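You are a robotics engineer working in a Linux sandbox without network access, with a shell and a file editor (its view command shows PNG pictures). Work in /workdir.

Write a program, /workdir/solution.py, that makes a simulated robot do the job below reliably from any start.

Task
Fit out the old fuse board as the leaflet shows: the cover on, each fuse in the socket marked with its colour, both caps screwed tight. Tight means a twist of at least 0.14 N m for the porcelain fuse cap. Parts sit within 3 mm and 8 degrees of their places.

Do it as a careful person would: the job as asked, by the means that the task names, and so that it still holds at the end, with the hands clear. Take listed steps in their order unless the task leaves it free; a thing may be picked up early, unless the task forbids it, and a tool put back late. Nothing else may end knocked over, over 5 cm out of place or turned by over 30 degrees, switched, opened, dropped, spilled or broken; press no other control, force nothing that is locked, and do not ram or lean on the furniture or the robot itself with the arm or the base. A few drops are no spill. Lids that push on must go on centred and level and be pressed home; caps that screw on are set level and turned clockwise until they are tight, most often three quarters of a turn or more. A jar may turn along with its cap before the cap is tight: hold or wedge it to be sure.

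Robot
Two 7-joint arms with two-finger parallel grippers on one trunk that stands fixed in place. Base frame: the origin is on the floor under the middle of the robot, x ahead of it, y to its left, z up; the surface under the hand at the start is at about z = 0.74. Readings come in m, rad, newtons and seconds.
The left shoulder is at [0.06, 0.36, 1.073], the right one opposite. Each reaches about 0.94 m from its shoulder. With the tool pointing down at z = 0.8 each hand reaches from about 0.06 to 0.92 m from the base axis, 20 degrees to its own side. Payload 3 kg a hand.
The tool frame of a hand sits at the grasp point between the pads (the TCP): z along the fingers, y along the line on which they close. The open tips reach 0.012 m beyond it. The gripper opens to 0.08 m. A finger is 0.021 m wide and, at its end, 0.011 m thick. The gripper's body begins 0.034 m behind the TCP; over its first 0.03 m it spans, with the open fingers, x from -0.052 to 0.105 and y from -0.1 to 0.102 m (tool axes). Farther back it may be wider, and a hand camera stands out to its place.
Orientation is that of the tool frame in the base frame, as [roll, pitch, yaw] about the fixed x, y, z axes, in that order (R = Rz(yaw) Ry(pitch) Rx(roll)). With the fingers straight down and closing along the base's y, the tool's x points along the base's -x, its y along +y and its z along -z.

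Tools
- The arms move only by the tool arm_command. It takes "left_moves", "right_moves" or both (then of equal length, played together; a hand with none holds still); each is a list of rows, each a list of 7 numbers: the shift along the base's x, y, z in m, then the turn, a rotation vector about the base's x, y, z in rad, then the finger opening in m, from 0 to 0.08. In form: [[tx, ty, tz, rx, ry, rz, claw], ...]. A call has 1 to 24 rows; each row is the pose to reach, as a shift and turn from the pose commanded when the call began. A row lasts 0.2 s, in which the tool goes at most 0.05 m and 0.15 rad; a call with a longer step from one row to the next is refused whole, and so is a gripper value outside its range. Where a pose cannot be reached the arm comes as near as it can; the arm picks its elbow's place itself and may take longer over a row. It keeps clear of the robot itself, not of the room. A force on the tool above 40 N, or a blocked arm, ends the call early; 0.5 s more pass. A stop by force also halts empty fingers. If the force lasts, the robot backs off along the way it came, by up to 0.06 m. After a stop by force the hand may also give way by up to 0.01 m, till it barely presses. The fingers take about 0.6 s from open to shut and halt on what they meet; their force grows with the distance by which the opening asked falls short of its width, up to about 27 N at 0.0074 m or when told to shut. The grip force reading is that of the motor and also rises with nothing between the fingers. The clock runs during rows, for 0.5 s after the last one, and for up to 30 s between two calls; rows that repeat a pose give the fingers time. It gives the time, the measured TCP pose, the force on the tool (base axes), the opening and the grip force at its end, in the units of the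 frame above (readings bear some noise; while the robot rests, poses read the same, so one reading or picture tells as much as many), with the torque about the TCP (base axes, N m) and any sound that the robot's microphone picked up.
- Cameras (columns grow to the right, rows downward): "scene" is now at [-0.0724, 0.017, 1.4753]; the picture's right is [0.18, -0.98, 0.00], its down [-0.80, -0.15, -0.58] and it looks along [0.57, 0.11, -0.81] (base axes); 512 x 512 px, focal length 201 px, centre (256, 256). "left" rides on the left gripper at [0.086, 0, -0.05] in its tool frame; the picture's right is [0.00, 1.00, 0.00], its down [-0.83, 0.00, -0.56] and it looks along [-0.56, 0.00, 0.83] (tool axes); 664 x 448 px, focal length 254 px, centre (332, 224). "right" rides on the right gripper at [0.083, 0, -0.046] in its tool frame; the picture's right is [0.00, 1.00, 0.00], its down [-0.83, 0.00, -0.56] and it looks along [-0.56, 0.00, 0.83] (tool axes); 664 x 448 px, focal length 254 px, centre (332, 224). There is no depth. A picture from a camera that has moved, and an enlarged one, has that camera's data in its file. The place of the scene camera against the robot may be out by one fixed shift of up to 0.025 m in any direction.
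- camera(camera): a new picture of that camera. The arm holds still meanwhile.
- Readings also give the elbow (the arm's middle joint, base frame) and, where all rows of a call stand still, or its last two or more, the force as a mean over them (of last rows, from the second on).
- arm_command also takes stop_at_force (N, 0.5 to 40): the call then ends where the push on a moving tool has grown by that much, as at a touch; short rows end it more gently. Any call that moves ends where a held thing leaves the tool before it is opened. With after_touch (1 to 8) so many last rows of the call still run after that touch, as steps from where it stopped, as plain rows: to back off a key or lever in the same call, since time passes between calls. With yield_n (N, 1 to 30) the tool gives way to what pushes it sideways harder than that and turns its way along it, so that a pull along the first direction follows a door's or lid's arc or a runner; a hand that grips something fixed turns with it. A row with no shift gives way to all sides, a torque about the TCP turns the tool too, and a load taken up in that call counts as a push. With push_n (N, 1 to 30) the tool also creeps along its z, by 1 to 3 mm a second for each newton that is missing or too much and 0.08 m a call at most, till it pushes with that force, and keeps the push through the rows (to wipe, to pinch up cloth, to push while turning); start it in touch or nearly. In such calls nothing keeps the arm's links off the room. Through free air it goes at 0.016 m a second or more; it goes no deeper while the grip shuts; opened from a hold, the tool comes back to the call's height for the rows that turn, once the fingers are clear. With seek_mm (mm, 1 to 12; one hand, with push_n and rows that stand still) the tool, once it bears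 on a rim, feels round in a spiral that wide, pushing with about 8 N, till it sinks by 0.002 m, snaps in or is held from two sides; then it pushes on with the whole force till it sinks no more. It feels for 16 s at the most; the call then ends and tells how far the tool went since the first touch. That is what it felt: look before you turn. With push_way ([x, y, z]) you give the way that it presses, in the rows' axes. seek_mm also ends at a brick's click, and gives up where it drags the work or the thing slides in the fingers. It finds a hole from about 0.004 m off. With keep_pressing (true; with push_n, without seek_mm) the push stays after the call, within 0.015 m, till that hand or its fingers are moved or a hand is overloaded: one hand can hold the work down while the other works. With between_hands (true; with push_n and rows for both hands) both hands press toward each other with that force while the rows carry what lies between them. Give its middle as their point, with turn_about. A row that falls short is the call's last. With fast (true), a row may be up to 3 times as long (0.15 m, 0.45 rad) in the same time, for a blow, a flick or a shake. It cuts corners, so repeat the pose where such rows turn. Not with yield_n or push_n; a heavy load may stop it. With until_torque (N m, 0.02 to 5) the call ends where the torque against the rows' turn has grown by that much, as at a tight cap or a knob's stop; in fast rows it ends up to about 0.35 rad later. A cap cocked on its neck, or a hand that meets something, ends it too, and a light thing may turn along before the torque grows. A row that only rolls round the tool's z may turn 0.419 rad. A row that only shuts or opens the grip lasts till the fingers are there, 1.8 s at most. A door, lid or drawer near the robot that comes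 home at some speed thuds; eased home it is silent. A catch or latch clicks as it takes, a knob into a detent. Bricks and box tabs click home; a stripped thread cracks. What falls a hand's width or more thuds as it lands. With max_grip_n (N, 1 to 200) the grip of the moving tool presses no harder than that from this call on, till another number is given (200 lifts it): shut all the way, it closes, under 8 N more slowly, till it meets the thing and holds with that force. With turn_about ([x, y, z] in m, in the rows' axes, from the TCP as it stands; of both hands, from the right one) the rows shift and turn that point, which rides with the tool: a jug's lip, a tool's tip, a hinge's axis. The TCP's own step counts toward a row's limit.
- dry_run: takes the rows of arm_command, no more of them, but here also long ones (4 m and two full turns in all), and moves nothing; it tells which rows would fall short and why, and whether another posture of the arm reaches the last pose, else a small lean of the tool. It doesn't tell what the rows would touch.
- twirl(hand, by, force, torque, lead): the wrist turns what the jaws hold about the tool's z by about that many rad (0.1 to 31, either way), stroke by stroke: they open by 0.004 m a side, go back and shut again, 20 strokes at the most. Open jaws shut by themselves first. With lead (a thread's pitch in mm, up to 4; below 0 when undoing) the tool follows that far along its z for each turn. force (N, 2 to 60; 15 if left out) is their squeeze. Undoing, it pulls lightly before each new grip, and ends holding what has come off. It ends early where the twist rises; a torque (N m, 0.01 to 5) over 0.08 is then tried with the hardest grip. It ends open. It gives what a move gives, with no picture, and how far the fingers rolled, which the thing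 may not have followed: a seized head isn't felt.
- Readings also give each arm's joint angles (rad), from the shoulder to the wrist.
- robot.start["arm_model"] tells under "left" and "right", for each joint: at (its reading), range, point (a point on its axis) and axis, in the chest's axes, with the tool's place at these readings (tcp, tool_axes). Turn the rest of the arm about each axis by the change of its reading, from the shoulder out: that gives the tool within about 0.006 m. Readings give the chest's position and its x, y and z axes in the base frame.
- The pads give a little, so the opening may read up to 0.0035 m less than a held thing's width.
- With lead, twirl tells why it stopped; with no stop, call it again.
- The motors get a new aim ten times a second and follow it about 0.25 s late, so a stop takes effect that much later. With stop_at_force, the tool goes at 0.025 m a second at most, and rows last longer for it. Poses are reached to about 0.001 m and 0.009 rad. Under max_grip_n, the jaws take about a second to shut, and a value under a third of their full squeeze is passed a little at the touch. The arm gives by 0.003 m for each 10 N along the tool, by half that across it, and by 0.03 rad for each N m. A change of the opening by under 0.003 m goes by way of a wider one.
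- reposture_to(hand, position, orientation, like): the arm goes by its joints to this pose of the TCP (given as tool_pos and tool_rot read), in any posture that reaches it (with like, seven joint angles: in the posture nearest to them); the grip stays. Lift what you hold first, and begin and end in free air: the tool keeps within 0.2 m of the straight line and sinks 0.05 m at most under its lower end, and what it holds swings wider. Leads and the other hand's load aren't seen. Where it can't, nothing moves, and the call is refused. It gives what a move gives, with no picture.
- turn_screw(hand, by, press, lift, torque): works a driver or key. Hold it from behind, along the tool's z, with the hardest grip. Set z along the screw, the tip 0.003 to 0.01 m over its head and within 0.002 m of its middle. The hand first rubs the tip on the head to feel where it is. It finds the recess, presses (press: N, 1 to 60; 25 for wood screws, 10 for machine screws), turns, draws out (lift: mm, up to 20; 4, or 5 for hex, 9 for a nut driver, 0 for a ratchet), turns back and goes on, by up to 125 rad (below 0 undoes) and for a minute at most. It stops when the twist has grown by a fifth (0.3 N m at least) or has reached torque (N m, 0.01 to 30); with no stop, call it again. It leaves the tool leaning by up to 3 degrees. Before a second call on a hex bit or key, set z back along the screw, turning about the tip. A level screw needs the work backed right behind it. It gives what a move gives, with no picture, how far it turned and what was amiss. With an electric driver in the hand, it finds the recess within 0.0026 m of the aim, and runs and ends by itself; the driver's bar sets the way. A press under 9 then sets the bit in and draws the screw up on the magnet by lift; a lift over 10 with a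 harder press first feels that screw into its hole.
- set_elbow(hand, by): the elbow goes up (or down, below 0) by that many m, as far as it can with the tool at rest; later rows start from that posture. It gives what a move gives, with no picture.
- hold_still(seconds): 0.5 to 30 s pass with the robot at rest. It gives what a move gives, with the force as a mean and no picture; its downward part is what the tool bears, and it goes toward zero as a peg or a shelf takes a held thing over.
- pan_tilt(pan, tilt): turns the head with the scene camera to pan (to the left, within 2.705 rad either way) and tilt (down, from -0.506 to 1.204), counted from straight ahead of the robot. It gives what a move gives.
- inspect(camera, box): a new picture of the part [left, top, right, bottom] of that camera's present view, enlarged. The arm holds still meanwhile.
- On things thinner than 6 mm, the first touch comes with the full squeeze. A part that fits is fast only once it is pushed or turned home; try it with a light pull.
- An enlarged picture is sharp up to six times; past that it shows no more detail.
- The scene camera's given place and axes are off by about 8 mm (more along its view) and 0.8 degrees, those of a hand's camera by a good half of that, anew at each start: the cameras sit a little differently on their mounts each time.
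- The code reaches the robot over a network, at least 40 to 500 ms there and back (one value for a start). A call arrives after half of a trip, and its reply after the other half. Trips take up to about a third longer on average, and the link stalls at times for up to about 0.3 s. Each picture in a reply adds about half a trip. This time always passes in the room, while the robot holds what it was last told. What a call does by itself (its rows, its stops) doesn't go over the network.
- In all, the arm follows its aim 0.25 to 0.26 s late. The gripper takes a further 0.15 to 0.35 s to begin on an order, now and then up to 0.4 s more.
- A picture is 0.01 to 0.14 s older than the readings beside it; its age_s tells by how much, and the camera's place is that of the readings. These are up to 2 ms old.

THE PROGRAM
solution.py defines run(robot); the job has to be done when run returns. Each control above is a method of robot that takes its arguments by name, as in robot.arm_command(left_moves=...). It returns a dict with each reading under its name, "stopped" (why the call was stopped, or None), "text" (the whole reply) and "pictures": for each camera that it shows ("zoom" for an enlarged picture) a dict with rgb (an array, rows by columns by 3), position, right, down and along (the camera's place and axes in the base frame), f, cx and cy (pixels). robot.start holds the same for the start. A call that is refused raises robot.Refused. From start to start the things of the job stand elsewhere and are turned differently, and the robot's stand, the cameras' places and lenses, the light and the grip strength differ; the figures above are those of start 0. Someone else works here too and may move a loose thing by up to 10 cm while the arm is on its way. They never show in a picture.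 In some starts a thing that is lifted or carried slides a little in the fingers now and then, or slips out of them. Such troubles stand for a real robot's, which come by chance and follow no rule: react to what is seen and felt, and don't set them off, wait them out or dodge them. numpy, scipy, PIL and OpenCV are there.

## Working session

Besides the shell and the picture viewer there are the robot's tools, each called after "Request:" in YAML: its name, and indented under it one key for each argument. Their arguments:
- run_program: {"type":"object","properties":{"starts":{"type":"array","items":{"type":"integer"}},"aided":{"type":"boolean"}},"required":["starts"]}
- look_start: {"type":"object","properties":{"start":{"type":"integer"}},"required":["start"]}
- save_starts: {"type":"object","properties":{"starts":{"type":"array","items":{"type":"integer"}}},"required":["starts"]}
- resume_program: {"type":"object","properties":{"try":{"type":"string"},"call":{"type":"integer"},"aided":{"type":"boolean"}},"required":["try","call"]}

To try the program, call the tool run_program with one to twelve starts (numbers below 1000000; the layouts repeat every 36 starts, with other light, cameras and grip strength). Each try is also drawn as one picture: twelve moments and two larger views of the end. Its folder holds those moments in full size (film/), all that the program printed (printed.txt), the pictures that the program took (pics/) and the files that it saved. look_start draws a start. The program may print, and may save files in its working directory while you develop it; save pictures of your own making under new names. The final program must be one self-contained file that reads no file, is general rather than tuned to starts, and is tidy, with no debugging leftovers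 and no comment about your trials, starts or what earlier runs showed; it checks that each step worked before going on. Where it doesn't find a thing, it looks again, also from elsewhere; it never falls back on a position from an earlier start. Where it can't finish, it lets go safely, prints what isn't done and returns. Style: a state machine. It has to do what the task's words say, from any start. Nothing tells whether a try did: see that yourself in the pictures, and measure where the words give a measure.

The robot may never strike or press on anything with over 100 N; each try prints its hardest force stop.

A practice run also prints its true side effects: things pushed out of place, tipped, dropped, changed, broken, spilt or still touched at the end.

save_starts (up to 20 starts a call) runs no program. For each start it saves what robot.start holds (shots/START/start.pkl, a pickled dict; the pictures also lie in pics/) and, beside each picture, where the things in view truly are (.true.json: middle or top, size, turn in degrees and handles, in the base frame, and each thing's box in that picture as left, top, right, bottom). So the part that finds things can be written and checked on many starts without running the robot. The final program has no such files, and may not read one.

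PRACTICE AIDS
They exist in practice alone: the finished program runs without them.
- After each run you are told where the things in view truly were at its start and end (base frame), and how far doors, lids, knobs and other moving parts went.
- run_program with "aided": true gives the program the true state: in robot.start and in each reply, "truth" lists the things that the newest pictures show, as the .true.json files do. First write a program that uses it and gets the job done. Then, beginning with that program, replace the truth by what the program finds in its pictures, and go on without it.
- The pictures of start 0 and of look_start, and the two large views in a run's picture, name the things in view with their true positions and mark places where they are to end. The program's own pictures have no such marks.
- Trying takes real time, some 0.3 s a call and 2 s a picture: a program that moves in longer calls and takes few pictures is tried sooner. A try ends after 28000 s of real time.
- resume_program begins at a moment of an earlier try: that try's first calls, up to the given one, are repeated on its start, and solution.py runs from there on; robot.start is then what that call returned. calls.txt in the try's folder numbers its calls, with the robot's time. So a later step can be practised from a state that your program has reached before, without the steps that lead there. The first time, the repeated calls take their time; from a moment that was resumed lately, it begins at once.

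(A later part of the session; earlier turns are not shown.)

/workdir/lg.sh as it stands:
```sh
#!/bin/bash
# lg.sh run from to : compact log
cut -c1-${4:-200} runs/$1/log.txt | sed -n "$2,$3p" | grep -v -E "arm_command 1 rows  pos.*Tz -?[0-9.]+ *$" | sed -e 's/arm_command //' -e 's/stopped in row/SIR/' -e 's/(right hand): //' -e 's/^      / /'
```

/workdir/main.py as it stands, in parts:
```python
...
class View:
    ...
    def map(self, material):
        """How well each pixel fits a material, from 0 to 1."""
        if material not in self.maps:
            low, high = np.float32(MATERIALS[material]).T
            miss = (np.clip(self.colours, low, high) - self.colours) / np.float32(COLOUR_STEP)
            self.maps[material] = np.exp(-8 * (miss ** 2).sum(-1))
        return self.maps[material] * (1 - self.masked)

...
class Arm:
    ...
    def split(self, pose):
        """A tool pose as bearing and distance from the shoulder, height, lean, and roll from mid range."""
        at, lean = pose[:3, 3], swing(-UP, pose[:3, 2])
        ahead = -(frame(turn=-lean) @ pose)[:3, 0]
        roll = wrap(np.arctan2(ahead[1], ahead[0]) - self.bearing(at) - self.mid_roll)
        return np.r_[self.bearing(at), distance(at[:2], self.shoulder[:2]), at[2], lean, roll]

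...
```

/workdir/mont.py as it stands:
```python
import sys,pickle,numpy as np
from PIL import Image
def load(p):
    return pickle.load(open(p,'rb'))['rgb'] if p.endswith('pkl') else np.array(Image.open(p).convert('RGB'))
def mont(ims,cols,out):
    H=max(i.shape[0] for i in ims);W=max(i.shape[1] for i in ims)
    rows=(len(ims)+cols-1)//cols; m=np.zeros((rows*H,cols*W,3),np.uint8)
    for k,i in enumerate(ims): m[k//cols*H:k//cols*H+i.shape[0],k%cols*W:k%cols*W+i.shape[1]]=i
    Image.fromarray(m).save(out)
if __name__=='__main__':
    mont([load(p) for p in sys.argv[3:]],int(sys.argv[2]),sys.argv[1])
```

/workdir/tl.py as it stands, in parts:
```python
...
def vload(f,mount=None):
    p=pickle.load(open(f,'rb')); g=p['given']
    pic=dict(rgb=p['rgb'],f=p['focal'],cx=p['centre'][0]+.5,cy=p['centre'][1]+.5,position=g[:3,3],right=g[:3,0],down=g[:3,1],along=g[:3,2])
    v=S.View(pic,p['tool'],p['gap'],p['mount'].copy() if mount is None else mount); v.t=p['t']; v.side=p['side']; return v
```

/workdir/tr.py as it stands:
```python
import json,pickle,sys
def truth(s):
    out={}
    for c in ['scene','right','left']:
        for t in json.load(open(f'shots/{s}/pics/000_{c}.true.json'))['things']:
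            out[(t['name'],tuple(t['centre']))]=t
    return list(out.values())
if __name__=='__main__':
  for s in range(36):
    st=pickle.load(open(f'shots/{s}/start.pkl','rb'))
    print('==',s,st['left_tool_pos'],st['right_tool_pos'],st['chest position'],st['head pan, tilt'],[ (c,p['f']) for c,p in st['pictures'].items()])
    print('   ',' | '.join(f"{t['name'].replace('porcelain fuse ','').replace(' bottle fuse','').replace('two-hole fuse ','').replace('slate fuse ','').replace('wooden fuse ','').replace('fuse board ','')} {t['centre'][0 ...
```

Request:
run_program:
  starts: [2,10,18,5,8,17,9,20,15,0]

```text
start 2: the program ran to its end; ended at 352 s after 236 calls; force stops 2, the hardest at 40 N; side effects: none; picture: runs/020_start2/film.png
truly, at the start (base frame, m): slate fuse board middle [0.345, -0.446, 0.771], turned -64.0 degrees; two-hole fuse cover middle [0.356, -0.682, 0.758], turned -167.0 degrees; red bottle fuse middle [0.41, -0.197, 0.765], turned -140.0 degrees; green bottle fuse middle [0.483, -0.447, 0.765], turned -163.0 degrees; porcelain fuse cap middle [0.447, -0.273, 0.756], turned -28.0 degrees; porcelain fuse cap middle [0.524, -0.599, 0.756], turned 49.0 degrees; blue bottle fuse middle [0.33, -0.205, 0.771], turned 90.0 degrees; wooden fuse stand middle [0.33, -0.205, 0.753], turned -90.0 degrees; fuse board leaflet middle [0.721, -0.413, 0.873], turned -96.0 degrees
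truly, at the end (base frame, m): slate fuse board middle [0.342, -0.445, 0.771], turned -63.0 degrees; two-hole fuse cover middle [0.356, -0.437, 0.779], turned -63.0 degrees; red bottle fuse middle [0.37, -0.465, 0.794], turned 97.0 degrees; green bottle fuse middle [0.342, -0.41, 0.794], turned 97.0 degrees; porcelain fuse cap middle [0.371, -0.465, 0.809], turned 157.0 degrees; porcelain fuse cap middle [0.343, -0.41, 0.809], turned -114.0 degrees; blue bottle fuse middle [0.33, -0.205, 0.771], turned 90.0 degrees; wooden fuse stand middle [0.33, -0.205, 0.753], turned -90.0 degrees; fuse board leaflet middle [0.721, -0.413, 0.873], turned -96.0 degrees
Setback in insert: the cap did not go in
The board is fitted out.

start 10: the program ran to its end; ended at 201 s after 136 calls; force stops 0; side effects: none; picture: runs/020_start10/film.png
truly, at the start (base frame, m): slate fuse board middle [0.443, -0.633, 0.771], turned -94.0 degrees; two-hole fuse cover middle [0.298, -0.548, 0.758], turned -117.0 degrees; red bottle fuse middle [0.246, -0.344, 0.765], turned -145.0 degrees; green bottle fuse middle [0.336, -0.394, 0.765], turned 75.0 degrees; porcelain fuse cap middle [0.42, -0.27, 0.756], turned 71.0 degrees; porcelain fuse cap middle [0.439, -0.482, 0.756], turned 85.0 degrees; blue bottle fuse middle [0.33, -0.205, 0.771], turned 90.0 degrees; wooden fuse stand middle [0.33, -0.205, 0.753], turned -90.0 degrees; fuse board leaflet middle [0.725, -0.437, 0.873], turned -103.0 degrees
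truly, at the end (base frame, m): slate fuse board middle [0.442, -0.633, 0.771], turned -93.0 degrees; two-hole fuse cover middle [0.458, -0.635, 0.779], turned -93.0 degrees; red bottle fuse middle [0.245, -0.344, 0.765], turned -145.0 degrees; porcelain fuse cap middle [0.42, -0.27, 0.756], turned 71.0 degrees; porcelain fuse cap middle [0.439, -0.482, 0.756], turned 85.0 degrees; blue bottle fuse middle [0.33, -0.205, 0.771], turned 90.0 degrees; wooden fuse stand middle [0.33, -0.205, 0.753], turned -90.0 degrees
Setback in approach: this is no cover
Setback in grasp: the arm fell short of its pose
Setback in grasp: the arm fell short of its pose
Setback in carry: row 1 steps farther than a row can; nothing moved
Setback in recover: row 1 steps farther than a row can; nothing moved
Setback in recover: row 1 steps farther than a row can; nothing moved
Setback in recover: row 1 steps farther than a row can; nothing moved
Setback in recover: row 1 steps farther than a row can; nothing moved
Setback in recover: row 1 steps farther than a row can; nothing moved
Setback in recover: row 1 steps farther than a row can; nothing moved
Setback in recover: row 1 steps farther than a row can; nothing moved
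Setback in recover: row 1 steps farther than a row can; nothing moved
Setback in recover: row 1 steps farther than a row can; nothing moved
Setback in recover: row 1 steps farther than a row can; nothing moved
Setback in carry: row 1 steps farther than a row can; nothing moved
Not done: red fuse (red socket), cap (green socket), cap (red socket)

start 18: the program ran to its end; ended at 95 s after 64 calls; force stops 0; side effects: none; picture: runs/020_start18/film.png
truly, at the start (base frame, m): slate fuse board middle [0.689, -0.07, 0.771], turned -44.0 degrees; two-hole fuse cover middle [0.929, -0.18, 0.758], turned 100.0 degrees; red bottle fuse middle [0.518, -0.06, 0.765], turned -13.0 degrees; green bottle fuse middle [0.823, -0.016, 0.765], turned 178.0 degrees; porcelain fuse cap middle [0.55, 0.113, 0.756], turned 174.0 degrees; porcelain fuse cap middle [0.591, 0.056, 0.756], turned -47.0 degrees; blue bottle fuse middle [0.484, 0.053, 0.771], turned 135.0 degrees; wooden fuse stand middle [0.484, 0.053, 0.753], turned -45.0 degrees; fuse board leaflet middle [0.818, 0.239, 0.873], turned -40.0 degrees
truly, at the end (base frame, m): slate fuse board middle [0.689, -0.07, 0.771], turned -44.0 degrees; two-hole fuse cover middle [0.929, -0.18, 0.758], turned 100.0 degrees; red bottle fuse middle [0.518, -0.06, 0.765], turned -13.0 degrees; green bottle fuse middle [0.823, -0.016, 0.765], turned 178.0 degrees; porcelain fuse cap middle [0.55, 0.113, 0.756], turned 174.0 degrees; porcelain fuse cap middle [0.591, 0.056, 0.756], turned -47.0 degrees; blue bottle fuse middle [0.484, 0.053, 0.771], turned 135.0 degrees
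Setback in choose: there is no way to take the cover where it stands
Setback in choose: there is no way to take the cover where it stands
Setback in choose: there is no way to take the cover where it stands
Setback in choose: there is no way to take the cover where it stands
Setback in choose: there is no way to take the cover where it stands
Setback in choose: there is no way to take the cover where it stands
Setback in choose: there is no way to take the cover where it stands
Setback in choose: there is no way to take the cover where it stands
Setback in choose: there is no way to take the cover where it stands
Setback in choose: there is no way to take the cover where it stands
Setback in choose: there is no way to take the cover where it stands
Setback in choose: there is no way to take the cover where it stands
Setback in choose: there is no way to take the cover where it stands
Not done: cover, green fuse (green socket), red fuse (red socket), cap (green socket), cap (red socket)

start 5: the program ran to its end; ended at 364 s after 279 calls; force stops 0; side effects: none; picture: runs/020_start5/film.png
truly, at the start (base frame, m): slate fuse board middle [0.653, -0.14, 0.771], turned -22.0 degrees; two-hole fuse cover middle [0.915, -0.282, 0.758], turned 40.0 degrees; red bottle fuse middle [0.623, 0.133, 0.765], turned 126.0 degrees; green bottle fuse middle [0.421, 0.104, 0.765], turned 24.0 degrees; porcelain fuse cap middle [0.63, 0.059, 0.756], turned -75.0 degrees; porcelain fuse cap middle [0.744, -0.02, 0.756], turned 135.0 degrees; blue bottle fuse middle [0.484, -0.018, 0.771], turned 135.0 degrees; wooden fuse stand middle [0.484, -0.018, 0.753], turned -45.0 degrees
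truly, at the end (base frame, m): slate fuse board middle [0.653, -0.14, 0.771], turned -22.0 degrees; two-hole fuse cover middle [0.659, -0.126, 0.779], turned -22.0 degrees; red bottle fuse middle [0.623, 0.133, 0.765], turned 126.0 degrees; green bottle fuse middle [0.629, -0.115, 0.798], turned -2.0 degrees; porcelain fuse cap middle [0.63, 0.059, 0.756], turned -75.0 degrees; porcelain fuse cap middle [0.744, -0.02, 0.756], turned 135.0 degrees; blue bottle fuse middle [0.484, -0.018, 0.771], turned 135.0 degrees; wooden fuse stand middle [0.484, -0.018, 0.753], turned -45.0 degrees
Setback in approach: the cover is not where it was seen
Setback in approach: this is no cover
Setback in check: the green fuse is not in its place
Setback in search: the green fuse is nowhere to be seen
Setback in search: the green fuse is nowhere to be seen
Setback in approach: the green fuse is not where it was seen
Setback in search: the green fuse is nowhere to be seen
Setback in choose: there is no way to take the green fuse where it stands
Setback in search: the green fuse is nowhere to be seen
Setback in choose: there is no way to take the green fuse where it stands
Setback in search: the green fuse is nowhere to be seen
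Setback in search: the green fuse is nowhere to be seen
Setback in search: the green fuse is nowhere to be seen
Setback in approach: the green fuse is not where it was seen
Setback in search: the green fuse is nowhere to be seen
Not done: green fuse (green socket), red fuse (red socket), cap (green socket), cap (red socket)

start 8: the program ran to its end; ended at 401 s after 259 calls; force stops 0; side effects: none; picture: runs/020_start8/film.png
truly, at the start (base frame, m): slate fuse board middle [0.455, -0.171, 0.771], turned 89.0 degrees; two-hole fuse cover middle [0.454, -0.458, 0.758], turned -81.0 degrees; red bottle fuse middle [0.445, 0.016, 0.765], turned 36.0 degrees; green bottle fuse middle [0.334, -0.07, 0.765], turned -95.0 degrees; porcelain fuse cap middle [0.522, 0.129, 0.756], turned -4.0 degrees; porcelain fuse cap middle [0.509, -0.326, 0.756], turned 155.0 degrees; fuse board leaflet middle [0.763, -0.222, 0.873], turned -88.0 degrees; blue bottle fuse middle [0.38, 0.045, 0.771], turned 90.0 degrees; wooden fuse stand middle [0.38, 0.045, 0.753], turned -90.0 degrees
truly, at the end (base frame, m): slate fuse board middle [0.455, -0.17, 0.771], turned 89.0 degrees; two-hole fuse cover middle [0.439, -0.169, 0.779], turned -91.0 degrees; red bottle fuse middle [0.439, -0.139, 0.794], turned 37.0 degrees; green bottle fuse middle [0.438, -0.201, 0.794], turned -50.0 degrees; porcelain fuse cap middle [0.439, -0.138, 0.809], turned 162.0 degrees; porcelain fuse cap middle [0.438, -0.2, 0.808], turned -27.0 degrees; blue bottle fuse middle [0.38, 0.045, 0.771], turned 90.0 degrees; wooden fuse stand middle [0.38, 0.045, 0.753], turned -90.0 degrees; fuse board leaflet middle [0.763, -0.222, 0.873], turned -88.0 degrees
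Setback in approach: something is in the hand's way
The board is fitted out.

start 17: the program ran to its end; ended at 462 s after 332 calls; force stops 0; side effects: none; picture: runs/020_start17/film.png
truly, at the start (base frame, m): slate fuse board middle [0.541, -0.178, 0.771], turned 36.0 degrees; two-hole fuse cover middle [0.579, 0.035, 0.758], turned 85.0 degrees; red bottle fuse middle [0.535, 0.178, 0.765], turned 46.0 degrees; green bottle fuse middle [0.466, 0.102, 0.765], turned -76.0 degrees; porcelain fuse cap middle [0.439, 0.049, 0.756], turned 120.0 degrees; porcelain fuse cap middle [0.363, -0.117, 0.756], turned 146.0 degrees; blue bottle fuse middle [0.43, 0.295, 0.771], turned 90.0 degrees; wooden fuse stand middle [0.43, 0.295, 0.753], turned -90.0 degrees; fuse board leaflet middle [0.788, -0.014, 0.873], turned -93.0 degrees; porcelain switch insert middle [0.44, -0.48, 0.764], turned -65.0 degrees; knurled brass ring middle [0.57, -0.53, 0.744], turned 90.0 degrees
truly, at the end (base frame, m): slate fuse board middle [0.541, -0.178, 0.771], turned 36.0 degrees; two-hole fuse cover middle [0.531, -0.165, 0.779], turned 37.0 degrees; red bottle fuse middle [0.555, -0.147, 0.798], turned 21.0 degrees; green bottle fuse middle [0.507, -0.184, 0.794], turned -85.0 degrees; porcelain fuse cap middle [0.439, 0.049, 0.756], turned 120.0 degrees; porcelain fuse cap middle [0.363, -0.117, 0.756], turned 146.0 degrees; porcelain switch insert middle [0.44, -0.48, 0.764], turned -65.0 degrees
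Setback in approach: the cover is not where it was seen
Setback in approach: this is no cover
Setback in approach: this is no cover
Setback in check: the red fuse is not in its place
Setback in search: the red fuse is nowhere to be seen
Setback in search: the red fuse is nowhere to be seen
Setback in search: the red fuse is nowhere to be seen
Setback in search: the red fuse is nowhere to be seen
Setback in search: the red fuse is nowhere to be seen
Setback in search: the red fuse is nowhere to be seen
Setback in search: the red fuse is nowhere to be seen
Setback in search: the red fuse is nowhere to be seen
Setback in search: the red fuse is nowhere to be seen
Setback in search: the red fuse is nowhere to be seen
Setback in search: the red fuse is nowhere to be seen
Setback in search: the red fuse is nowhere to be seen
Not done: red fuse (red socket), cap (green socket), cap (red socket)

start 9: the program ran to its end; ended at 374 s after 266 calls; force stops 0; side effects: none; picture: runs/020_start9/film.png
truly, at the start (base frame, m): slate fuse board middle [0.725, -0.118, 0.771], turned -40.0 degrees; two-hole fuse cover middle [0.888, -0.264, 0.758], turned -89.0 degrees; red bottle fuse middle [0.618, 0.02, 0.765], turned -151.0 degrees; green bottle fuse middle [0.647, -0.2, 0.765], turned -155.0 degrees; porcelain fuse cap middle [0.531, 0.024, 0.756], turned -62.0 degrees; porcelain fuse cap middle [0.679, -0.267, 0.756], turned -67.0 degrees; blue bottle fuse middle [0.484, -0.018, 0.771], turned 135.0 degrees; wooden fuse stand middle [0.484, -0.018, 0.753], turned -45.0 degrees; fuse board leaflet middle [0.946, 0.052, 0.873], turned -56.0 degrees
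truly, at the end (base frame, m): slate fuse board middle [0.725, -0.118, 0.771], turned -39.0 degrees; two-hole fuse cover middle [0.736, -0.106, 0.779], turned -39.0 degrees; red bottle fuse middle [0.759, -0.125, 0.794], turned -172.0 degrees; green bottle fuse middle [0.711, -0.086, 0.794], turned -150.0 degrees; porcelain fuse cap middle [0.711, -0.086, 0.809], turned 144.0 degrees; porcelain fuse cap middle [0.759, -0.125, 0.809], turned 120.0 degrees; fuse board leaflet middle [0.946, 0.052, 0.873], turned -56.0 degrees; blue bottle fuse middle [0.484, -0.018, 0.771], turned 135.0 degrees; wooden fuse stand middle [0.484, -0.018, 0.753], turned -45.0 degrees
The board is fitted out.

start 20: the program ran to its end; ended at 118 s after 74 calls; force stops 0; side effects: none; picture: runs/020_start20/film.png
truly, at the start (base frame, m): slate fuse board middle [0.652, -0.024, 0.771], turned 161.0 degrees; two-hole fuse cover middle [0.9, -0.115, 0.758], turned 134.0 degrees; red bottle fuse middle [0.404, 0.038, 0.765], turned 153.0 degrees; green bottle fuse middle [0.519, 0.319, 0.765], turned -67.0 degrees; porcelain fuse cap middle [0.509, 0.07, 0.756], turned -131.0 degrees; porcelain fuse cap middle [0.726, 0.115, 0.756], turned -95.0 degrees; fuse board leaflet middle [0.774, 0.284, 0.873], turned -49.0 degrees; blue bottle fuse middle [0.414, 0.124, 0.771], turned 135.0 degrees; wooden fuse stand middle [0.414, 0.124, 0.753], turned -45.0 degrees
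truly, at the end (base frame, m): slate fuse board middle [0.652, -0.024, 0.771], turned 161.0 degrees; two-hole fuse cover middle [0.9, -0.115, 0.758], turned 134.0 degrees; red bottle fuse middle [0.404, 0.038, 0.765], turned 153.0 degrees; green bottle fuse middle [0.519, 0.319, 0.765], turned -67.0 degrees; porcelain fuse cap middle [0.509, 0.07, 0.756], turned -131.0 degrees; porcelain fuse cap middle [0.726, 0.115, 0.756], turned -95.0 degrees; blue bottle fuse middle [0.414, 0.124, 0.771], turned 135.0 degrees; wooden fuse stand middle [0.414, 0.124, 0.753], turned -45.0 degrees
Setback in choose: there is no way to take the cover where it stands
Setback in choose: there is no way to take the cover where it stands
Setback in choose: there is no way to take the cover where it stands
Setback in choose: there is no way to take the cover where it stands
Setback in choose: there is no way to take the cover where it stands
Setback in choose: there is no way to take the cover where it stands
Setback in choose: there is no way to take the cover where it stands
Setback in choose: there is no way to take the cover where it stands
Setback in choose: there is no way to take the cover where it stands
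Setback in choose: there is no way to take the cover where it stands
Setback in choose: there is no way to take the cover where it stands
Setback in choose: there is no way to take the cover where it stands
Setback in choose: there is no way to take the cover where it stands
Not done: cover, green fuse (green socket), red fuse (red socket), cap (green socket), cap (red socket)

start 15: the program ran to its end; ended at 131 s after 77 calls; force stops 0; side effects: none; picture: runs/020_start15/film.png
truly, at the start (base frame, m): slate fuse board middle [0.662, -0.05, 0.771], turned 75.0 degrees; two-hole fuse cover middle [0.91, -0.115, 0.758], turned -131.0 degrees; red bottle fuse middle [0.253, 0.107, 0.765], turned 72.0 degrees; green bottle fuse middle [0.488, 0.13, 0.765], turned 94.0 degrees; porcelain fuse cap middle [0.533, 0.161, 0.756], turned -122.0 degrees; porcelain fuse cap middle [0.681, -0.268, 0.756], turned 161.0 degrees; fuse board leaflet middle [0.769, 0.22, 0.873], turned -55.0 degrees; blue bottle fuse middle [0.414, 0.053, 0.771], turned 135.0 degrees; wooden fuse stand middle [0.414, 0.053, 0.753], turned -45.0 degrees
truly, at the end (base frame, m): slate fuse board middle [0.662, -0.05, 0.771], turned 75.0 degrees; two-hole fuse cover middle [0.91, -0.115, 0.758], turned -131.0 degrees; red bottle fuse middle [0.253, 0.107, 0.765], turned 72.0 degrees; green bottle fuse middle [0.488, 0.13, 0.765], turned 94.0 degrees; porcelain fuse cap middle [0.533, 0.161, 0.756], turned -122.0 degrees; porcelain fuse cap middle [0.681, -0.268, 0.756], turned 161.0 degrees; porcelain switch insert middle [0.969, -0.488, 0.764], turned -20.0 degrees
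Setback in choose: there is no way to take the cover where it stands
Setback in choose: there is no way to take the cover where it stands
Setback in choose: there is no way to take the cover where it stands
Setback in approach: something is in the hand's way
Setback in choose: there is no way to take the cover where it stands
Setback in choose: there is no way to take the cover where it stands
Setback in approach: something is in the hand's way
Setback in choose: there is no way to take the cover where it stands
Setback in choose: there is no way to take the cover where it stands
Setback in choose: there is no way to take the cover where it stands
Setback in choose: there is no way to take the cover where it stands
Setback in choose: there is no way to take the cover where it stands
Setback in approach: something is in the hand's way
Not done: cover, green fuse (green socket), red fuse (red socket), cap (green socket), cap (red socket)

start 0: the program ran to its end; ended at 508 s after 293 calls; force stops 0; side effects: none; picture: runs/020_start0/film.png
truly, at the start (base frame, m): slate fuse board middle [0.603, -0.035, 0.771], turned 59.0 degrees; two-hole fuse cover middle [0.843, -0.325, 0.758], turned 37.0 degrees; red bottle fuse middle [0.588, 0.13, 0.765], turned 88.0 degrees; green bottle fuse middle [0.695, -0.154, 0.765], turned 7.0 degrees; porcelain fuse cap middle [0.659, 0.245, 0.756], turned -138.0 degrees; porcelain fuse cap middle [0.741, -0.119, 0.756], turned -88.0 degrees; blue bottle fuse middle [0.449, 0.088, 0.771], turned 135.0 degrees; wooden fuse stand middle [0.449, 0.088, 0.753], turned -45.0 degrees
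truly, at the end (base frame, m): slate fuse board middle [0.601, -0.037, 0.771], turned 59.0 degrees; two-hole fuse cover middle [0.586, -0.029, 0.779], turned 59.0 degrees; red bottle fuse middle [0.603, -0.002, 0.794], turned 103.0 degrees; green bottle fuse middle [0.571, -0.056, 0.794], turned 21.0 degrees; porcelain fuse cap middle [0.603, -0.002, 0.818], turned 162.0 degrees; porcelain fuse cap middle [0.571, -0.056, 0.809], turned 118.0 degrees; blue bottle fuse middle [0.449, 0.088, 0.771], turned 135.0 degrees; wooden fuse stand middle [0.449, 0.088, 0.753], turned -45.0 degrees; fuse board leaflet middle [0.926, 0.12, 0.873], turned -48.0 degrees
Setback in tighten: the arm fell short of its pose
Setback in tighten: the arm fell short of its pose
Setback in tighten: the arm fell short of its pose
Setback in tighten: the arm fell short of its pose
Setback in tighten: the arm fell short of its pose
Setback in tighten: the arm fell short of its pose
Setback in tighten: the arm fell short of its pose
Setback in tighten: the arm fell short of its pose
Setback in tighten: the arm fell short of its pose
Setback in tighten: the arm fell short of its pose
Setback in tighten: the arm fell short of its pose
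Setback in tighten: the arm fell short of its pose
Setback in tighten: the arm fell short of its pose
Not done: cap (red socket)
```

```bash
cd /workdir && for r in 020_start5 020_start17; do n=$(grep -n "not in its place" runs/$r/log.txt | head -1 | cut -d: -f1); ./lg.sh $r $((n-36)) $n 190; echo; done
```

```text
85.5 GRASP [('green fuse', 'green')]
 90.5 2 rows {'stop_at_force': 4} pos [0.4221, 0.1043, 0.7798] gap 0.0352 F [-0.7, -0.5, 0.5] Tz -0.02  
    v018 zoom
 fit[grasp] green fuse score 0.67 at [0.4207, 0.1025, 0.74] moved [-0.3 -0.7  0. ] tilt 0.0
 94.3 2 rows  pos [0.4209, 0.1009, 0.8404] gap 0.0202 F [-1.4, 0.3, -0.5] Tz 0.03  
94.3 CARRY [('green fuse', 'green')]
 96.9 7 rows  pos [0.631, -0.1133, 0.8675] gap 0.0202 F [-0.3, 0.0, -0.3] Tz 0.01  
    v019 whole
 fit[follow_board] board score 0.86 at [0.6525, -0.1408, 0.74] moved [-0.3 -0.1  0. ] tilt 0.0
    v020 zoom
 fit[measure_hold] green fuse score 0.75 at [0.6315, -0.1118, 0.8256] moved [ 0.4  0.6 -0.1] tilt 0.1
 fit[measure_hold] green fuse score 0.18 at [0.6315, -0.1124, 0.8229] moved [0.4 0.1 1.2] tilt 0.8
 fit[measure_hold] green fuse score 0.15 at [0.6316, -0.1122, 0.8167] moved [ 0.5  0.2 -1. ] tilt 2.3
 fit[measure_hold] green fuse score 0.13 at [0.631, -0.1118, 0.8164] moved [-0.1  0.7  2.7] tilt 2.2
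96.9 INSERT [('green fuse', 'green')]
 98.8 1 rows {'stop_at_force': 4} pos [0.6292, -0.1167, 0.8481] gap 0.0202 F [0.3, 0.6, -0.3] Tz -0.01  
 103.4 1 rows {'stop_at_force': 4} pos [0.6291, -0.1156, 0.8245] gap 0.0202 F [-0.4, -0.5, 0.1] Tz 0.00  
 105.0 5 rows {'stop_at_force': 4} pos [0.6298, -0.116, 0.8188] gap 0.0202 F [-1.1, -0.3, -0.6] Tz 0.02 SIR 5 the force on the tool changed by as mu
 107.5 4 rows  pos [0.6293, -0.1158, 0.8791] gap 0.0353 F [0.5, 0.5, -0.6] Tz -0.01  
107.5 CHECK [('green fuse', 'green')]
    v021 whole
 fit[follow_board] board score 0.88 at [0.6528, -0.1406, 0.74] moved [0.3 0.2 0. ] tilt 0.0
 fit[seen_in_place] green fuse score 0.30 at [0.6296, -0.1141, 0.7678] moved [-0.4  0.  -1.2] tilt 0.0
 fit[seen_in_place] green fuse score 0.30 at [0.6296, -0.1142, 0.7681] moved [-0.4 -0.  -4.9] tilt 0.0
 fit[seen_in_place] green fuse score 0.11 at [0.6301, -0.1141, 0.781] moved [0.1 0.  4. ] tilt 0.0
 fit[seen_in_place] green fuse score 0.14 at [0.6301, -0.1142, 0.7819] moved [ 0.  -0.   0.9] tilt 0.0
  !! Setback('the green fuse is not in its place')

 169.9 2 rows  pos [0.5337, 0.1756, 0.8402] gap 0.0202 F [0.6, -0.2, 0.1] Tz -0.01  
169.9 CARRY [('red fuse', 'red')]
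 172.7 8 rows  pos [0.5566, -0.149, 0.8626] gap 0.0202 F [-1.0, 0.8, 1.1] Tz 0.01  
    v029 whole
 fit[follow_board] board score 0.84 at [0.5406, -0.1783, 0.74] moved [-0.1  0.2  0. ] tilt 0.0
    v030 zoom
 fit[measure_hold] red fuse score 0.88 at [0.5561, -0.1488, 0.821] moved [-0.1  1.  -0.7] tilt 0.5
 fit[measure_hold] red fuse score 0.57 at [0.5565, -0.1479, 0.8188] moved [0.3 2.  1.1] tilt 2.7
 fit[measure_hold] red fuse score 0.16 at [0.5555, -0.1522, 0.8142] moved [-0.7 -2.4  0.5] tilt 2.0
 fit[measure_hold] red fuse score 0.16 at [0.5555, -0.1522, 0.8141] moved [-0.7 -2.3  4.4] tilt 1.9
172.7 INSERT [('red fuse', 'red')]
 174.5 1 rows {'stop_at_force': 4} pos [0.5571, -0.1478, 0.8478] gap 0.0202 F [-0.2, -0.1, 0.1] Tz -0.01  
 180.1 1 rows {'stop_at_force': 4} pos [0.5549, -0.1477, 0.8248] gap 0.0202 F [0.2, 0.1, 0.2] Tz 0.01  
 187.6 5 rows {'stop_at_force': 4} pos [0.5568, -0.1481, 0.8188] gap 0.0202 F [0.3, 0.0, -0.2] Tz -0.03 SIR 5 the force on the tool changed by as mu
 190.3 4 rows  pos [0.5575, -0.147, 0.8789] gap 0.0350 F [0.4, 0.4, 0.3] Tz -0.02  
190.3 CHECK [('red fuse', 'red')]
    v031 whole
 fit[follow_board] board score 0.81 at [0.5411, -0.1786, 0.74] moved [ 0.5 -0.3  0. ] tilt 0.0
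 fit[seen_in_place] red fuse score 0.22 at [0.5563, -0.1472, 0.7691] moved [-0.3  0.2  0.1] tilt 0.0
 fit[seen_in_place] red fuse score 0.23 at [0.5561, -0.1472, 0.7713] moved [-0.6  0.2 -1.7] tilt 0.0
 fit[seen_in_place] red fuse score 0.19 at [0.5566, -0.1473, 0.7766] moved [-0.   0.1 -0.4] tilt 0.0
 fit[seen_in_place] red fuse score 0.17 at [0.5571, -0.1475, 0.7802] moved [ 0.5 -0.1 -0.8] tilt 0.0
  !! Setback('the red fuse is not in its place')
```

```bash
cd /workdir && cat > crop.py <<'E'
# crop.py out cols run:N:cx,cy,half ...
import sys
from tl import *
ims=[]
for s in sys.argv[3:]:
    r,n,c=s.split(':'); x,y,h=map(int,c.split(',')); im=np.uint8(vload(f'runs/{r}/v{int(n):03d}.pkl').rgb)[max(0,y-h):y+h,max(0,x-h):x+h]
    ims.append(cv2.resize(im,(400,400),interpolation=cv2.INTER_CUBIC))
mont(ims,int(sys.argv[2]),sys.argv[1])
E
python3 crop.py pics/a.png 4 020_start5:21:332,240,80 020_start17:31:332,240,80 020_start17:29:332,240,120 020_start17:26:332,240,80; grep -h -E "fuse.*\]$|stop_at_force" runs/020_start{2,8,9,0}/log.txt | grep -A4 "INSERT.*fuse" | grep -E "[2-9] rows" | cut -c1-150 | head -12;  grep -h -A2 "^[0-9.]* CHECK.*fuse" runs/020_start{2,8,9,0,17}/log.txt | grep -c .; grep -h "seen_in_place.*fuse" runs/020_start{2,8,9,0,17}/log.txt | awk 'NR%4==1' | cut -c1-120
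```

```text
      80.3 arm_command 7 rows {'stop_at_force': 4} pos [0.3446, -0.4119, 0.8218] gap 0.0199 F [-0.7, -0.7, -0.5] Tz -0.02 stopped in row 5 (right hand
      117.0 arm_command 5 rows {'stop_at_force': 4} pos [0.3715, -0.4675, 0.8192] gap 0.0201 F [-1.7, -0.4, 0.6] Tz 0.00 stopped in row 5 (right hand)
      99.3 arm_command 5 rows {'stop_at_force': 4} pos [0.4383, -0.202, 0.8155] gap 0.0203 F [0.3, -0.6, -0.5] Tz -0.03  
      149.3 arm_command 6 rows {'stop_at_force': 4} pos [0.4402, -0.1379, 0.823] gap 0.0199 F [0.2, 0.2, 0.9] Tz 0.01 stopped in row 5 (right hand): t
      113.1 arm_command 4 rows {'stop_at_force': 4} pos [0.7109, -0.0869, 0.8163] gap 0.0202 F [0.7, 0.7, 0.4] Tz 0.02  
      136.1 arm_command 5 rows {'stop_at_force': 4} pos [0.7598, -0.1251, 0.8165] gap 0.0203 F [-1.2, -0.4, -0.1] Tz -0.04  
      109.5 arm_command 6 rows {'stop_at_force': 4} pos [0.5712, -0.0576, 0.8163] gap 0.0207 F [-1.0, -0.7, 0.9] Tz -0.03  
      138.9 arm_command 5 rows {'stop_at_force': 4} pos [0.6037, -0.001, 0.8198] gap 0.0202 F [-0.5, -0.2, 0.8] Tz -0.04 stopped in row 5 (right hand)
39
      fit[seen_in_place] green fuse score 0.86 at [0.3442, -0.4116, 0.7688] moved [-0.2  0.1 -0.2] tilt 0.0
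      fit[seen_in_place] red fuse score 0.87 at [0.3718, -0.4673, 0.7689] moved [-0.   0.1 -0.1] tilt 0.0
      fit[seen_in_place] green fuse score 1.00 at [0.4387, -0.2011, 0.7683] moved [ 0.2 -0.1 -0.7] tilt 0.0
      fit[seen_in_place] red fuse score 1.00 at [0.4389, -0.1394, 0.769] moved [-0.3  0.1  0. ] tilt 0.0
      fit[seen_in_place] green fuse score 0.75 at [0.711, -0.0855, 0.7687] moved [-0.2  0.  -0.3] tilt 0.0
      fit[seen_in_place] red fuse score 0.93 at [0.7592, -0.1249, 0.7687] moved [ 0.   0.1 -0.3] tilt 0.0
      fit[seen_in_place] green fuse score 0.97 at [0.5717, -0.0557, 0.7684] moved [ 0.1 -0.2 -0.6] tilt 0.0
      fit[seen_in_place] red fuse score 0.94 at [0.6027, -0.0023, 0.7685] moved [-0.  -0.1 -0.5] tilt 0.0
      fit[seen_in_place] green fuse score 1.00 at [0.5066, -0.1843, 0.7684] moved [ 0.4 -0.3 -0.6] tilt 0.0
      fit[seen_in_place] red fuse score 0.22 at [0.5563, -0.1472, 0.7691] moved [-0.3  0.2  0.1] tilt 0.0
```

View /workdir/pics/a.png

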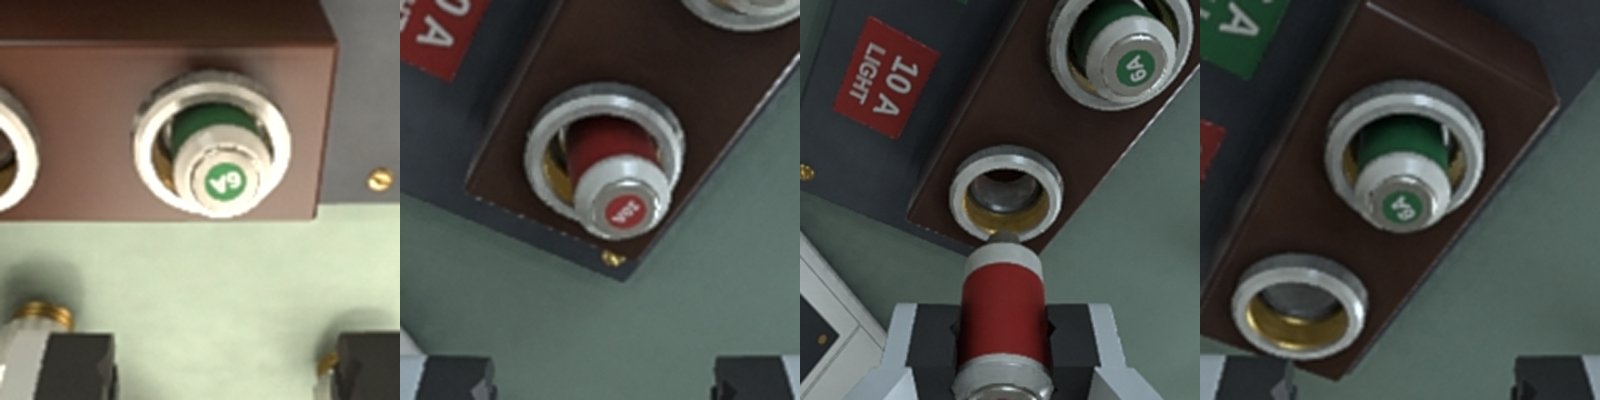

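```bash
cd /workdir && n=$(grep -n "not in its place" runs/020_start17/log.txt | head -1 | cut -d: -f1); sed -n "$((n-25)),$((n-8))p" runs/020_start17/log.txt | cut -c1-130; echo; n=$(grep -n "did not go in" runs/020_start2/log.txt | head -1 | cut -d: -f1); ./lg.sh 020_start2 $((n-24)) $((n+22)) 230; for r in runs/020*; do echo "$r: $(grep -h -E "fit\[measure_hold\]" $r/log.txt | sed -e 's/ fuse/_fuse/' -e 's/.*hold\] //' | awk '{k=$1; if($3>b){b=$3; s=$0; sub(/.*moved/,"",s); o=NR%4}; if(NR%4==0){printf "%s %.2f %s(%d) | ", k,b,s,o; b=0}}' | sed -e 's/  */ /g' -e 's/tilt//g' | cut -c1-330)"; done
```

```text
      174.5 arm_command 1 rows {'stop_at_force': 4} pos [0.5571, -0.1478, 0.8478] gap 0.0202 F [-0.2, -0.1, 0.1] Tz -0.01  
      175.3 arm_command 1 rows  pos [0.5572, -0.1466, 0.8488] gap 0.0202 F [0.6, -0.4, -1.2] Tz -0.02  
      176.2 arm_command 1 rows  pos [0.556, -0.1465, 0.8486] gap 0.0202 F [-0.7, 0.0, 0.3] Tz -0.01  
      176.9 arm_command 1 rows  pos [0.5571, -0.1465, 0.8487] gap 0.0202 F [-0.3, -0.3, -0.3] Tz 0.01  
      177.8 arm_command 1 rows  pos [0.5568, -0.1464, 0.8487] gap 0.0202 F [0.7, -0.6, 0.0] Tz 0.02  
      178.6 arm_command 1 rows  pos [0.556, -0.1471, 0.8487] gap 0.0202 F [0.1, 0.4, 0.4] Tz 0.01  
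      180.1 arm_command 1 rows {'stop_at_force': 4} pos [0.5549, -0.1477, 0.8248] gap 0.0202 F [0.2, 0.1, 0.2] Tz 0.01  
      180.9 arm_command 1 rows  pos [0.556, -0.1479, 0.825] gap 0.0202 F [0.8, 0.3, 0.7] Tz 0.00  
      181.7 arm_command 1 rows  pos [0.5559, -0.1481, 0.8238] gap 0.0202 F [-0.7, 0.1, -1.1] Tz -0.01  
      182.5 arm_command 1 rows  pos [0.556, -0.1459, 0.8249] gap 0.0202 F [0.5, -0.2, -0.6] Tz -0.03  
      183.3 arm_command 1 rows  pos [0.5572, -0.1474, 0.8245] gap 0.0202 F [1.1, 0.3, -0.3] Tz -0.01  
      184.1 arm_command 1 rows  pos [0.556, -0.1468, 0.8247] gap 0.0202 F [-0.2, 1.1, -0.5] Tz -0.04  
      184.9 arm_command 1 rows  pos [0.556, -0.1469, 0.8246] gap 0.0202 F [-0.7, -0.4, 0.8] Tz 0.01  
      185.7 arm_command 1 rows  pos [0.5571, -0.1485, 0.8246] gap 0.0202 F [-0.1, -0.8, -0.3] Tz -0.02  
      187.6 arm_command 5 rows {'stop_at_force': 4} pos [0.5568, -0.1481, 0.8188] gap 0.0202 F [0.3, 0.0, -0.2] Tz -0.03 stopped i
      188.8 arm_command 1 rows  pos [0.5568, -0.1481, 0.8188] gap 0.0350 F [0.0, 0.4, 0.4] Tz 0.02  
      190.3 arm_command 4 rows  pos [0.5575, -0.147, 0.8789] gap 0.0350 F [0.4, 0.4, 0.3] Tz -0.02  
190.3 CHECK [('red fuse', 'red')]

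 fit[measure_hold] cap score 0.00 at [0.3746, -0.4652, 0.8388] moved [0. 0. 0.] tilt 11.4
 fit[measure_hold] cap score 0.00 at [0.3746, -0.4652, 0.8348] moved [0. 0. 0.] tilt 11.4
 fit[measure_hold] cap score 0.09 at [0.3746, -0.4649, 0.8304] moved [-0.   0.2 -0.4] tilt 11.7
 fit[measure_hold] cap score 0.09 at [0.374, -0.4661, 0.8288] moved [-0.5 -0.9  2. ] tilt 11.7
 fit[measure_hold] cap score 0.00 at [0.362, -0.4715, 0.8404] moved [0. 0. 0.] tilt 25.8
 fit[measure_hold] cap score 0.08 at [0.3602, -0.4723, 0.8369] moved [-1.8 -0.8  0.6] tilt 26.2
 fit[measure_hold] cap score 0.00 at [0.3623, -0.4724, 0.832] moved [ 0.3 -0.9 -0.4] tilt 25.7
 fit[measure_hold] cap score 0.20 at [0.3629, -0.4719, 0.8285] moved [ 0.9 -0.5  0.1] tilt 26.5
 fit[measure_hold] cap score 0.00 at [0.3792, -0.4628, 0.8406] moved [0. 0. 0.] tilt 25.7
 fit[measure_hold] cap score 0.00 at [0.3792, -0.4628, 0.8366] moved [0. 0. 0.] tilt 25.7
 fit[measure_hold] cap score 0.13 at [0.3784, -0.4631, 0.8315] moved [-0.8 -0.3 -1.1] tilt 25.7
 fit[measure_hold] cap score 0.14 at [0.3788, -0.4634, 0.8295] moved [-0.5 -0.6  0.8] tilt 25.6
 fit[measure_hold] cap score 0.00 at [0.3577, -0.4737, 0.8425] moved [-0.2 -0.1 -0.8] tilt 39.9
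 fit[measure_hold] cap score 0.10 at [0.3579, -0.4739, 0.8372] moved [ 0.  -0.3 -2.1] tilt 40.2
 fit[measure_hold] cap score 0.06 at [0.3597, -0.4733, 0.8347] moved [ 1.8  0.3 -0.6] tilt 39.7
 fit[measure_hold] cap score 0.20 at [0.3578, -0.4738, 0.8292] moved [-0.1 -0.2 -2.1] tilt 40.2
 fit[measure_hold] cap score 0.00 at [0.3833, -0.4608, 0.8437] moved [0. 0. 0.] tilt 40.0
 fit[measure_hold] cap score 0.00 at [0.3833, -0.4608, 0.8397] moved [0. 0. 0.] tilt 40.0
 fit[measure_hold] cap score 0.13 at [0.3829, -0.4608, 0.8347] moved [-0.4  0.  -1. ] tilt 40.1
 fit[measure_hold] cap score 0.00 at [0.3831, -0.4607, 0.833] moved [-0.2  0.   1.3] tilt 40.3
236.9 INSERT [('cap', 'red')]
 239.7 1 rows {'stop_at_force': 4} pos [0.3707, -0.4662, 0.8438] gap 0.0322 F [-0.8, 0.8, -0.3] Tz 0.00 SIR 1 the force on the tool changed by as much as was asked; the  
 253.4 4 rows {'push_n': 6, 'seek_mm': 3, 'push_way': [0, 0, -1]} pos [0.3683, -0.4652, 0.8423] gap 0.0322 F [1.7, -0.7, -0.4] Tz -0.02 SIR 4 it sank and bears again, or is held from two s
  !! Setback('the cap did not go in')
254.1 RECOVER [('cap', 'red')]
 255.5 4 rows  pos [0.3683, -0.4642, 1.0505] gap 0.0322 F [-0.9, 0.6, -0.5] Tz 0.02  
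 257.5 7 rows  pos [0.289, -0.4398, 1.0494] gap 0.0322 F [0.2, 0.1, -1.2] Tz -0.03  
    v033 whole
 fit[follow_board] board score 0.81 at [0.3427, -0.4451, 0.74] moved [-0.6  1.4  0. ] tilt 0.0
   loose: [('stand', [0.33, -0.206], 0.94), ('stand', [0.329, -0.227], 0.48)]
257.5 CARRY [('cap', 'red')]
 260.7 6 rows  pos [0.3716, -0.4651, 0.8592] gap 0.0322 F [-1.0, 0.0, -0.7] Tz 0.01  
    v034 whole
 fit[follow_board] board score 0.90 at [0.3427, -0.4444, 0.74] moved [-0.1  0.7  0. ] tilt 0.0
    v035 zoom
 fit[measure_hold] cap score 0.00 at [0.3718, -0.4651, 0.8371] moved [0. 0. 0.] tilt 0.4
 fit[measure_hold] cap score 0.13 at [0.3702, -0.466, 0.8319] moved [-1.6 -1.  -1.2] tilt 0.3
 fit[measure_hold] cap score 0.13 at [0.3705, -0.4659, 0.8299] moved [-1.3 -0.8  0.8] tilt 0.4
 fit[measure_hold] cap score 0.38 at [0.3729, -0.4652, 0.8201] moved [ 1.  -0.1 -5. ] tilt 0.5
 fit[measure_hold] cap score 0.00 at [0.3679, -0.4671, 0.8375] moved [0. 0. 0.] tilt 11.7
 fit[measure_hold] cap score 0.09 at [0.3661, -0.4683, 0.8339] moved [-1.8 -1.2  0.4] tilt 10.4
 fit[measure_hold] cap score 0.11 at [0.365, -0.4686, 0.8325] moved [-2.9 -1.5  3. ] tilt 10.2
 fit[measure_hold] cap score 0.60 at [0.3713, -0.466, 0.82] moved [ 3.4  1.  -5.5] tilt 5.4
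 fit[measure_hold] cap score 0.00 at [0.3757, -0.4631, 0.8376] moved [0. 0. 0.] tilt 11.2
 fit[measure_hold] cap score 0.00 at [0.3757, -0.4631, 0.8336] moved [0. 0. 0.] tilt 11.2
 fit[measure_hold] cap score 0.09 at [0.3735, -0.4642, 0.8311] moved [-2.2 -1.1  1.5] tilt 11.3
runs/020_start0: cover 0.56 [-0. 0.6 -1.5]  0.5(1) | green_fuse 0.81 [-0. 1.6 -0. ]  0.8(1) | red_fuse 0.86 [-0.2 0.1 -0.8]  0.3(1) | cap 0.92 [ 0. -0.3 0.2]  0.3(1) | cap 0.80 [ 0.5 -0.3 -0.2]  3.7(1) | 
runs/020_start10: cover 0.63 [ 0.3 0.3 -0.6]  0.3(1) | green_fuse 0.96 [-0. -0.4 -0.7]  0.6(1) | 
runs/020_start15: 
runs/020_start17: cover 0.68 [ 0.8 -0.3 -1.1]  0.5(1) | cover 0.61 [ 0.7 -0.2 -0.2]  0.3(1) | green_fuse 0.91 [-0. 1.7 -0.9]  1.0(1) | red_fuse 0.88 [-0.1 1. -0.7]  0.5(1) | 
runs/020_start18: 
runs/020_start2: cover 0.71 [ 1.2 -1. -1.2]  0.3(2) | green_fuse 0.87 [ 0.7 -0. -2.7]  0.2(1) | red_fuse 0.83 [ 0.5 0.5 -0.2]  0.5(1) | cap 0.86 [ 0. -0.2 -1.2]  0.1(1) | cap 0.33 [ 1.1 -1. -4.4]  2.0(0) | cap 0.30 [ 1.3 -0.8 -4. ]  10.3(0) | cap 0.09 [-0. 0.2 -0.4]  11.7(3) | cap 0.20 [ 0.9 -0.5 0.1]  26.5(0) | cap 0.14 [-0.5 -0.6 0.8]  25.6(0)
runs/020_start20: 
runs/020_start5: cover 0.67 [-1.1 -0.1 -3.8]  4.0(1) | green_fuse 0.75 [ 0.4 0.6 -0.1]  0.1(1) | 
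runs/020_start8: cover 0.64 [-0.4 0.3 -0.1]  0.4(1) | green_fuse 0.94 [-0.9 0.7 -0.1]  1.1(1) | red_fuse 0.87 [-0.1 0.4 -0.7]  0.2(1) | cap 0.86 [-0. 0.4 0.6]  0.9(1) | cap 0.67 [-0.2 -0.4 0.1]  0.6(1) | 
runs/020_start9: cover 0.95 [-0.3 0. -0.8]  0.2(1) | cover 0.59 [-1.1 0.9 -0.1]  0.4(1) | green_fuse 0.73 [-0.2 0. -0.2]  0.0(1) | red_fuse 0.80 [-0.4 0.3 -0.1]  0.6(1) | cap 0.43 [-0.3 0. -0.3]  3.0(1) | cap 0.86 [-0.6 -0.7 0.3]  0.2(1) | 
```

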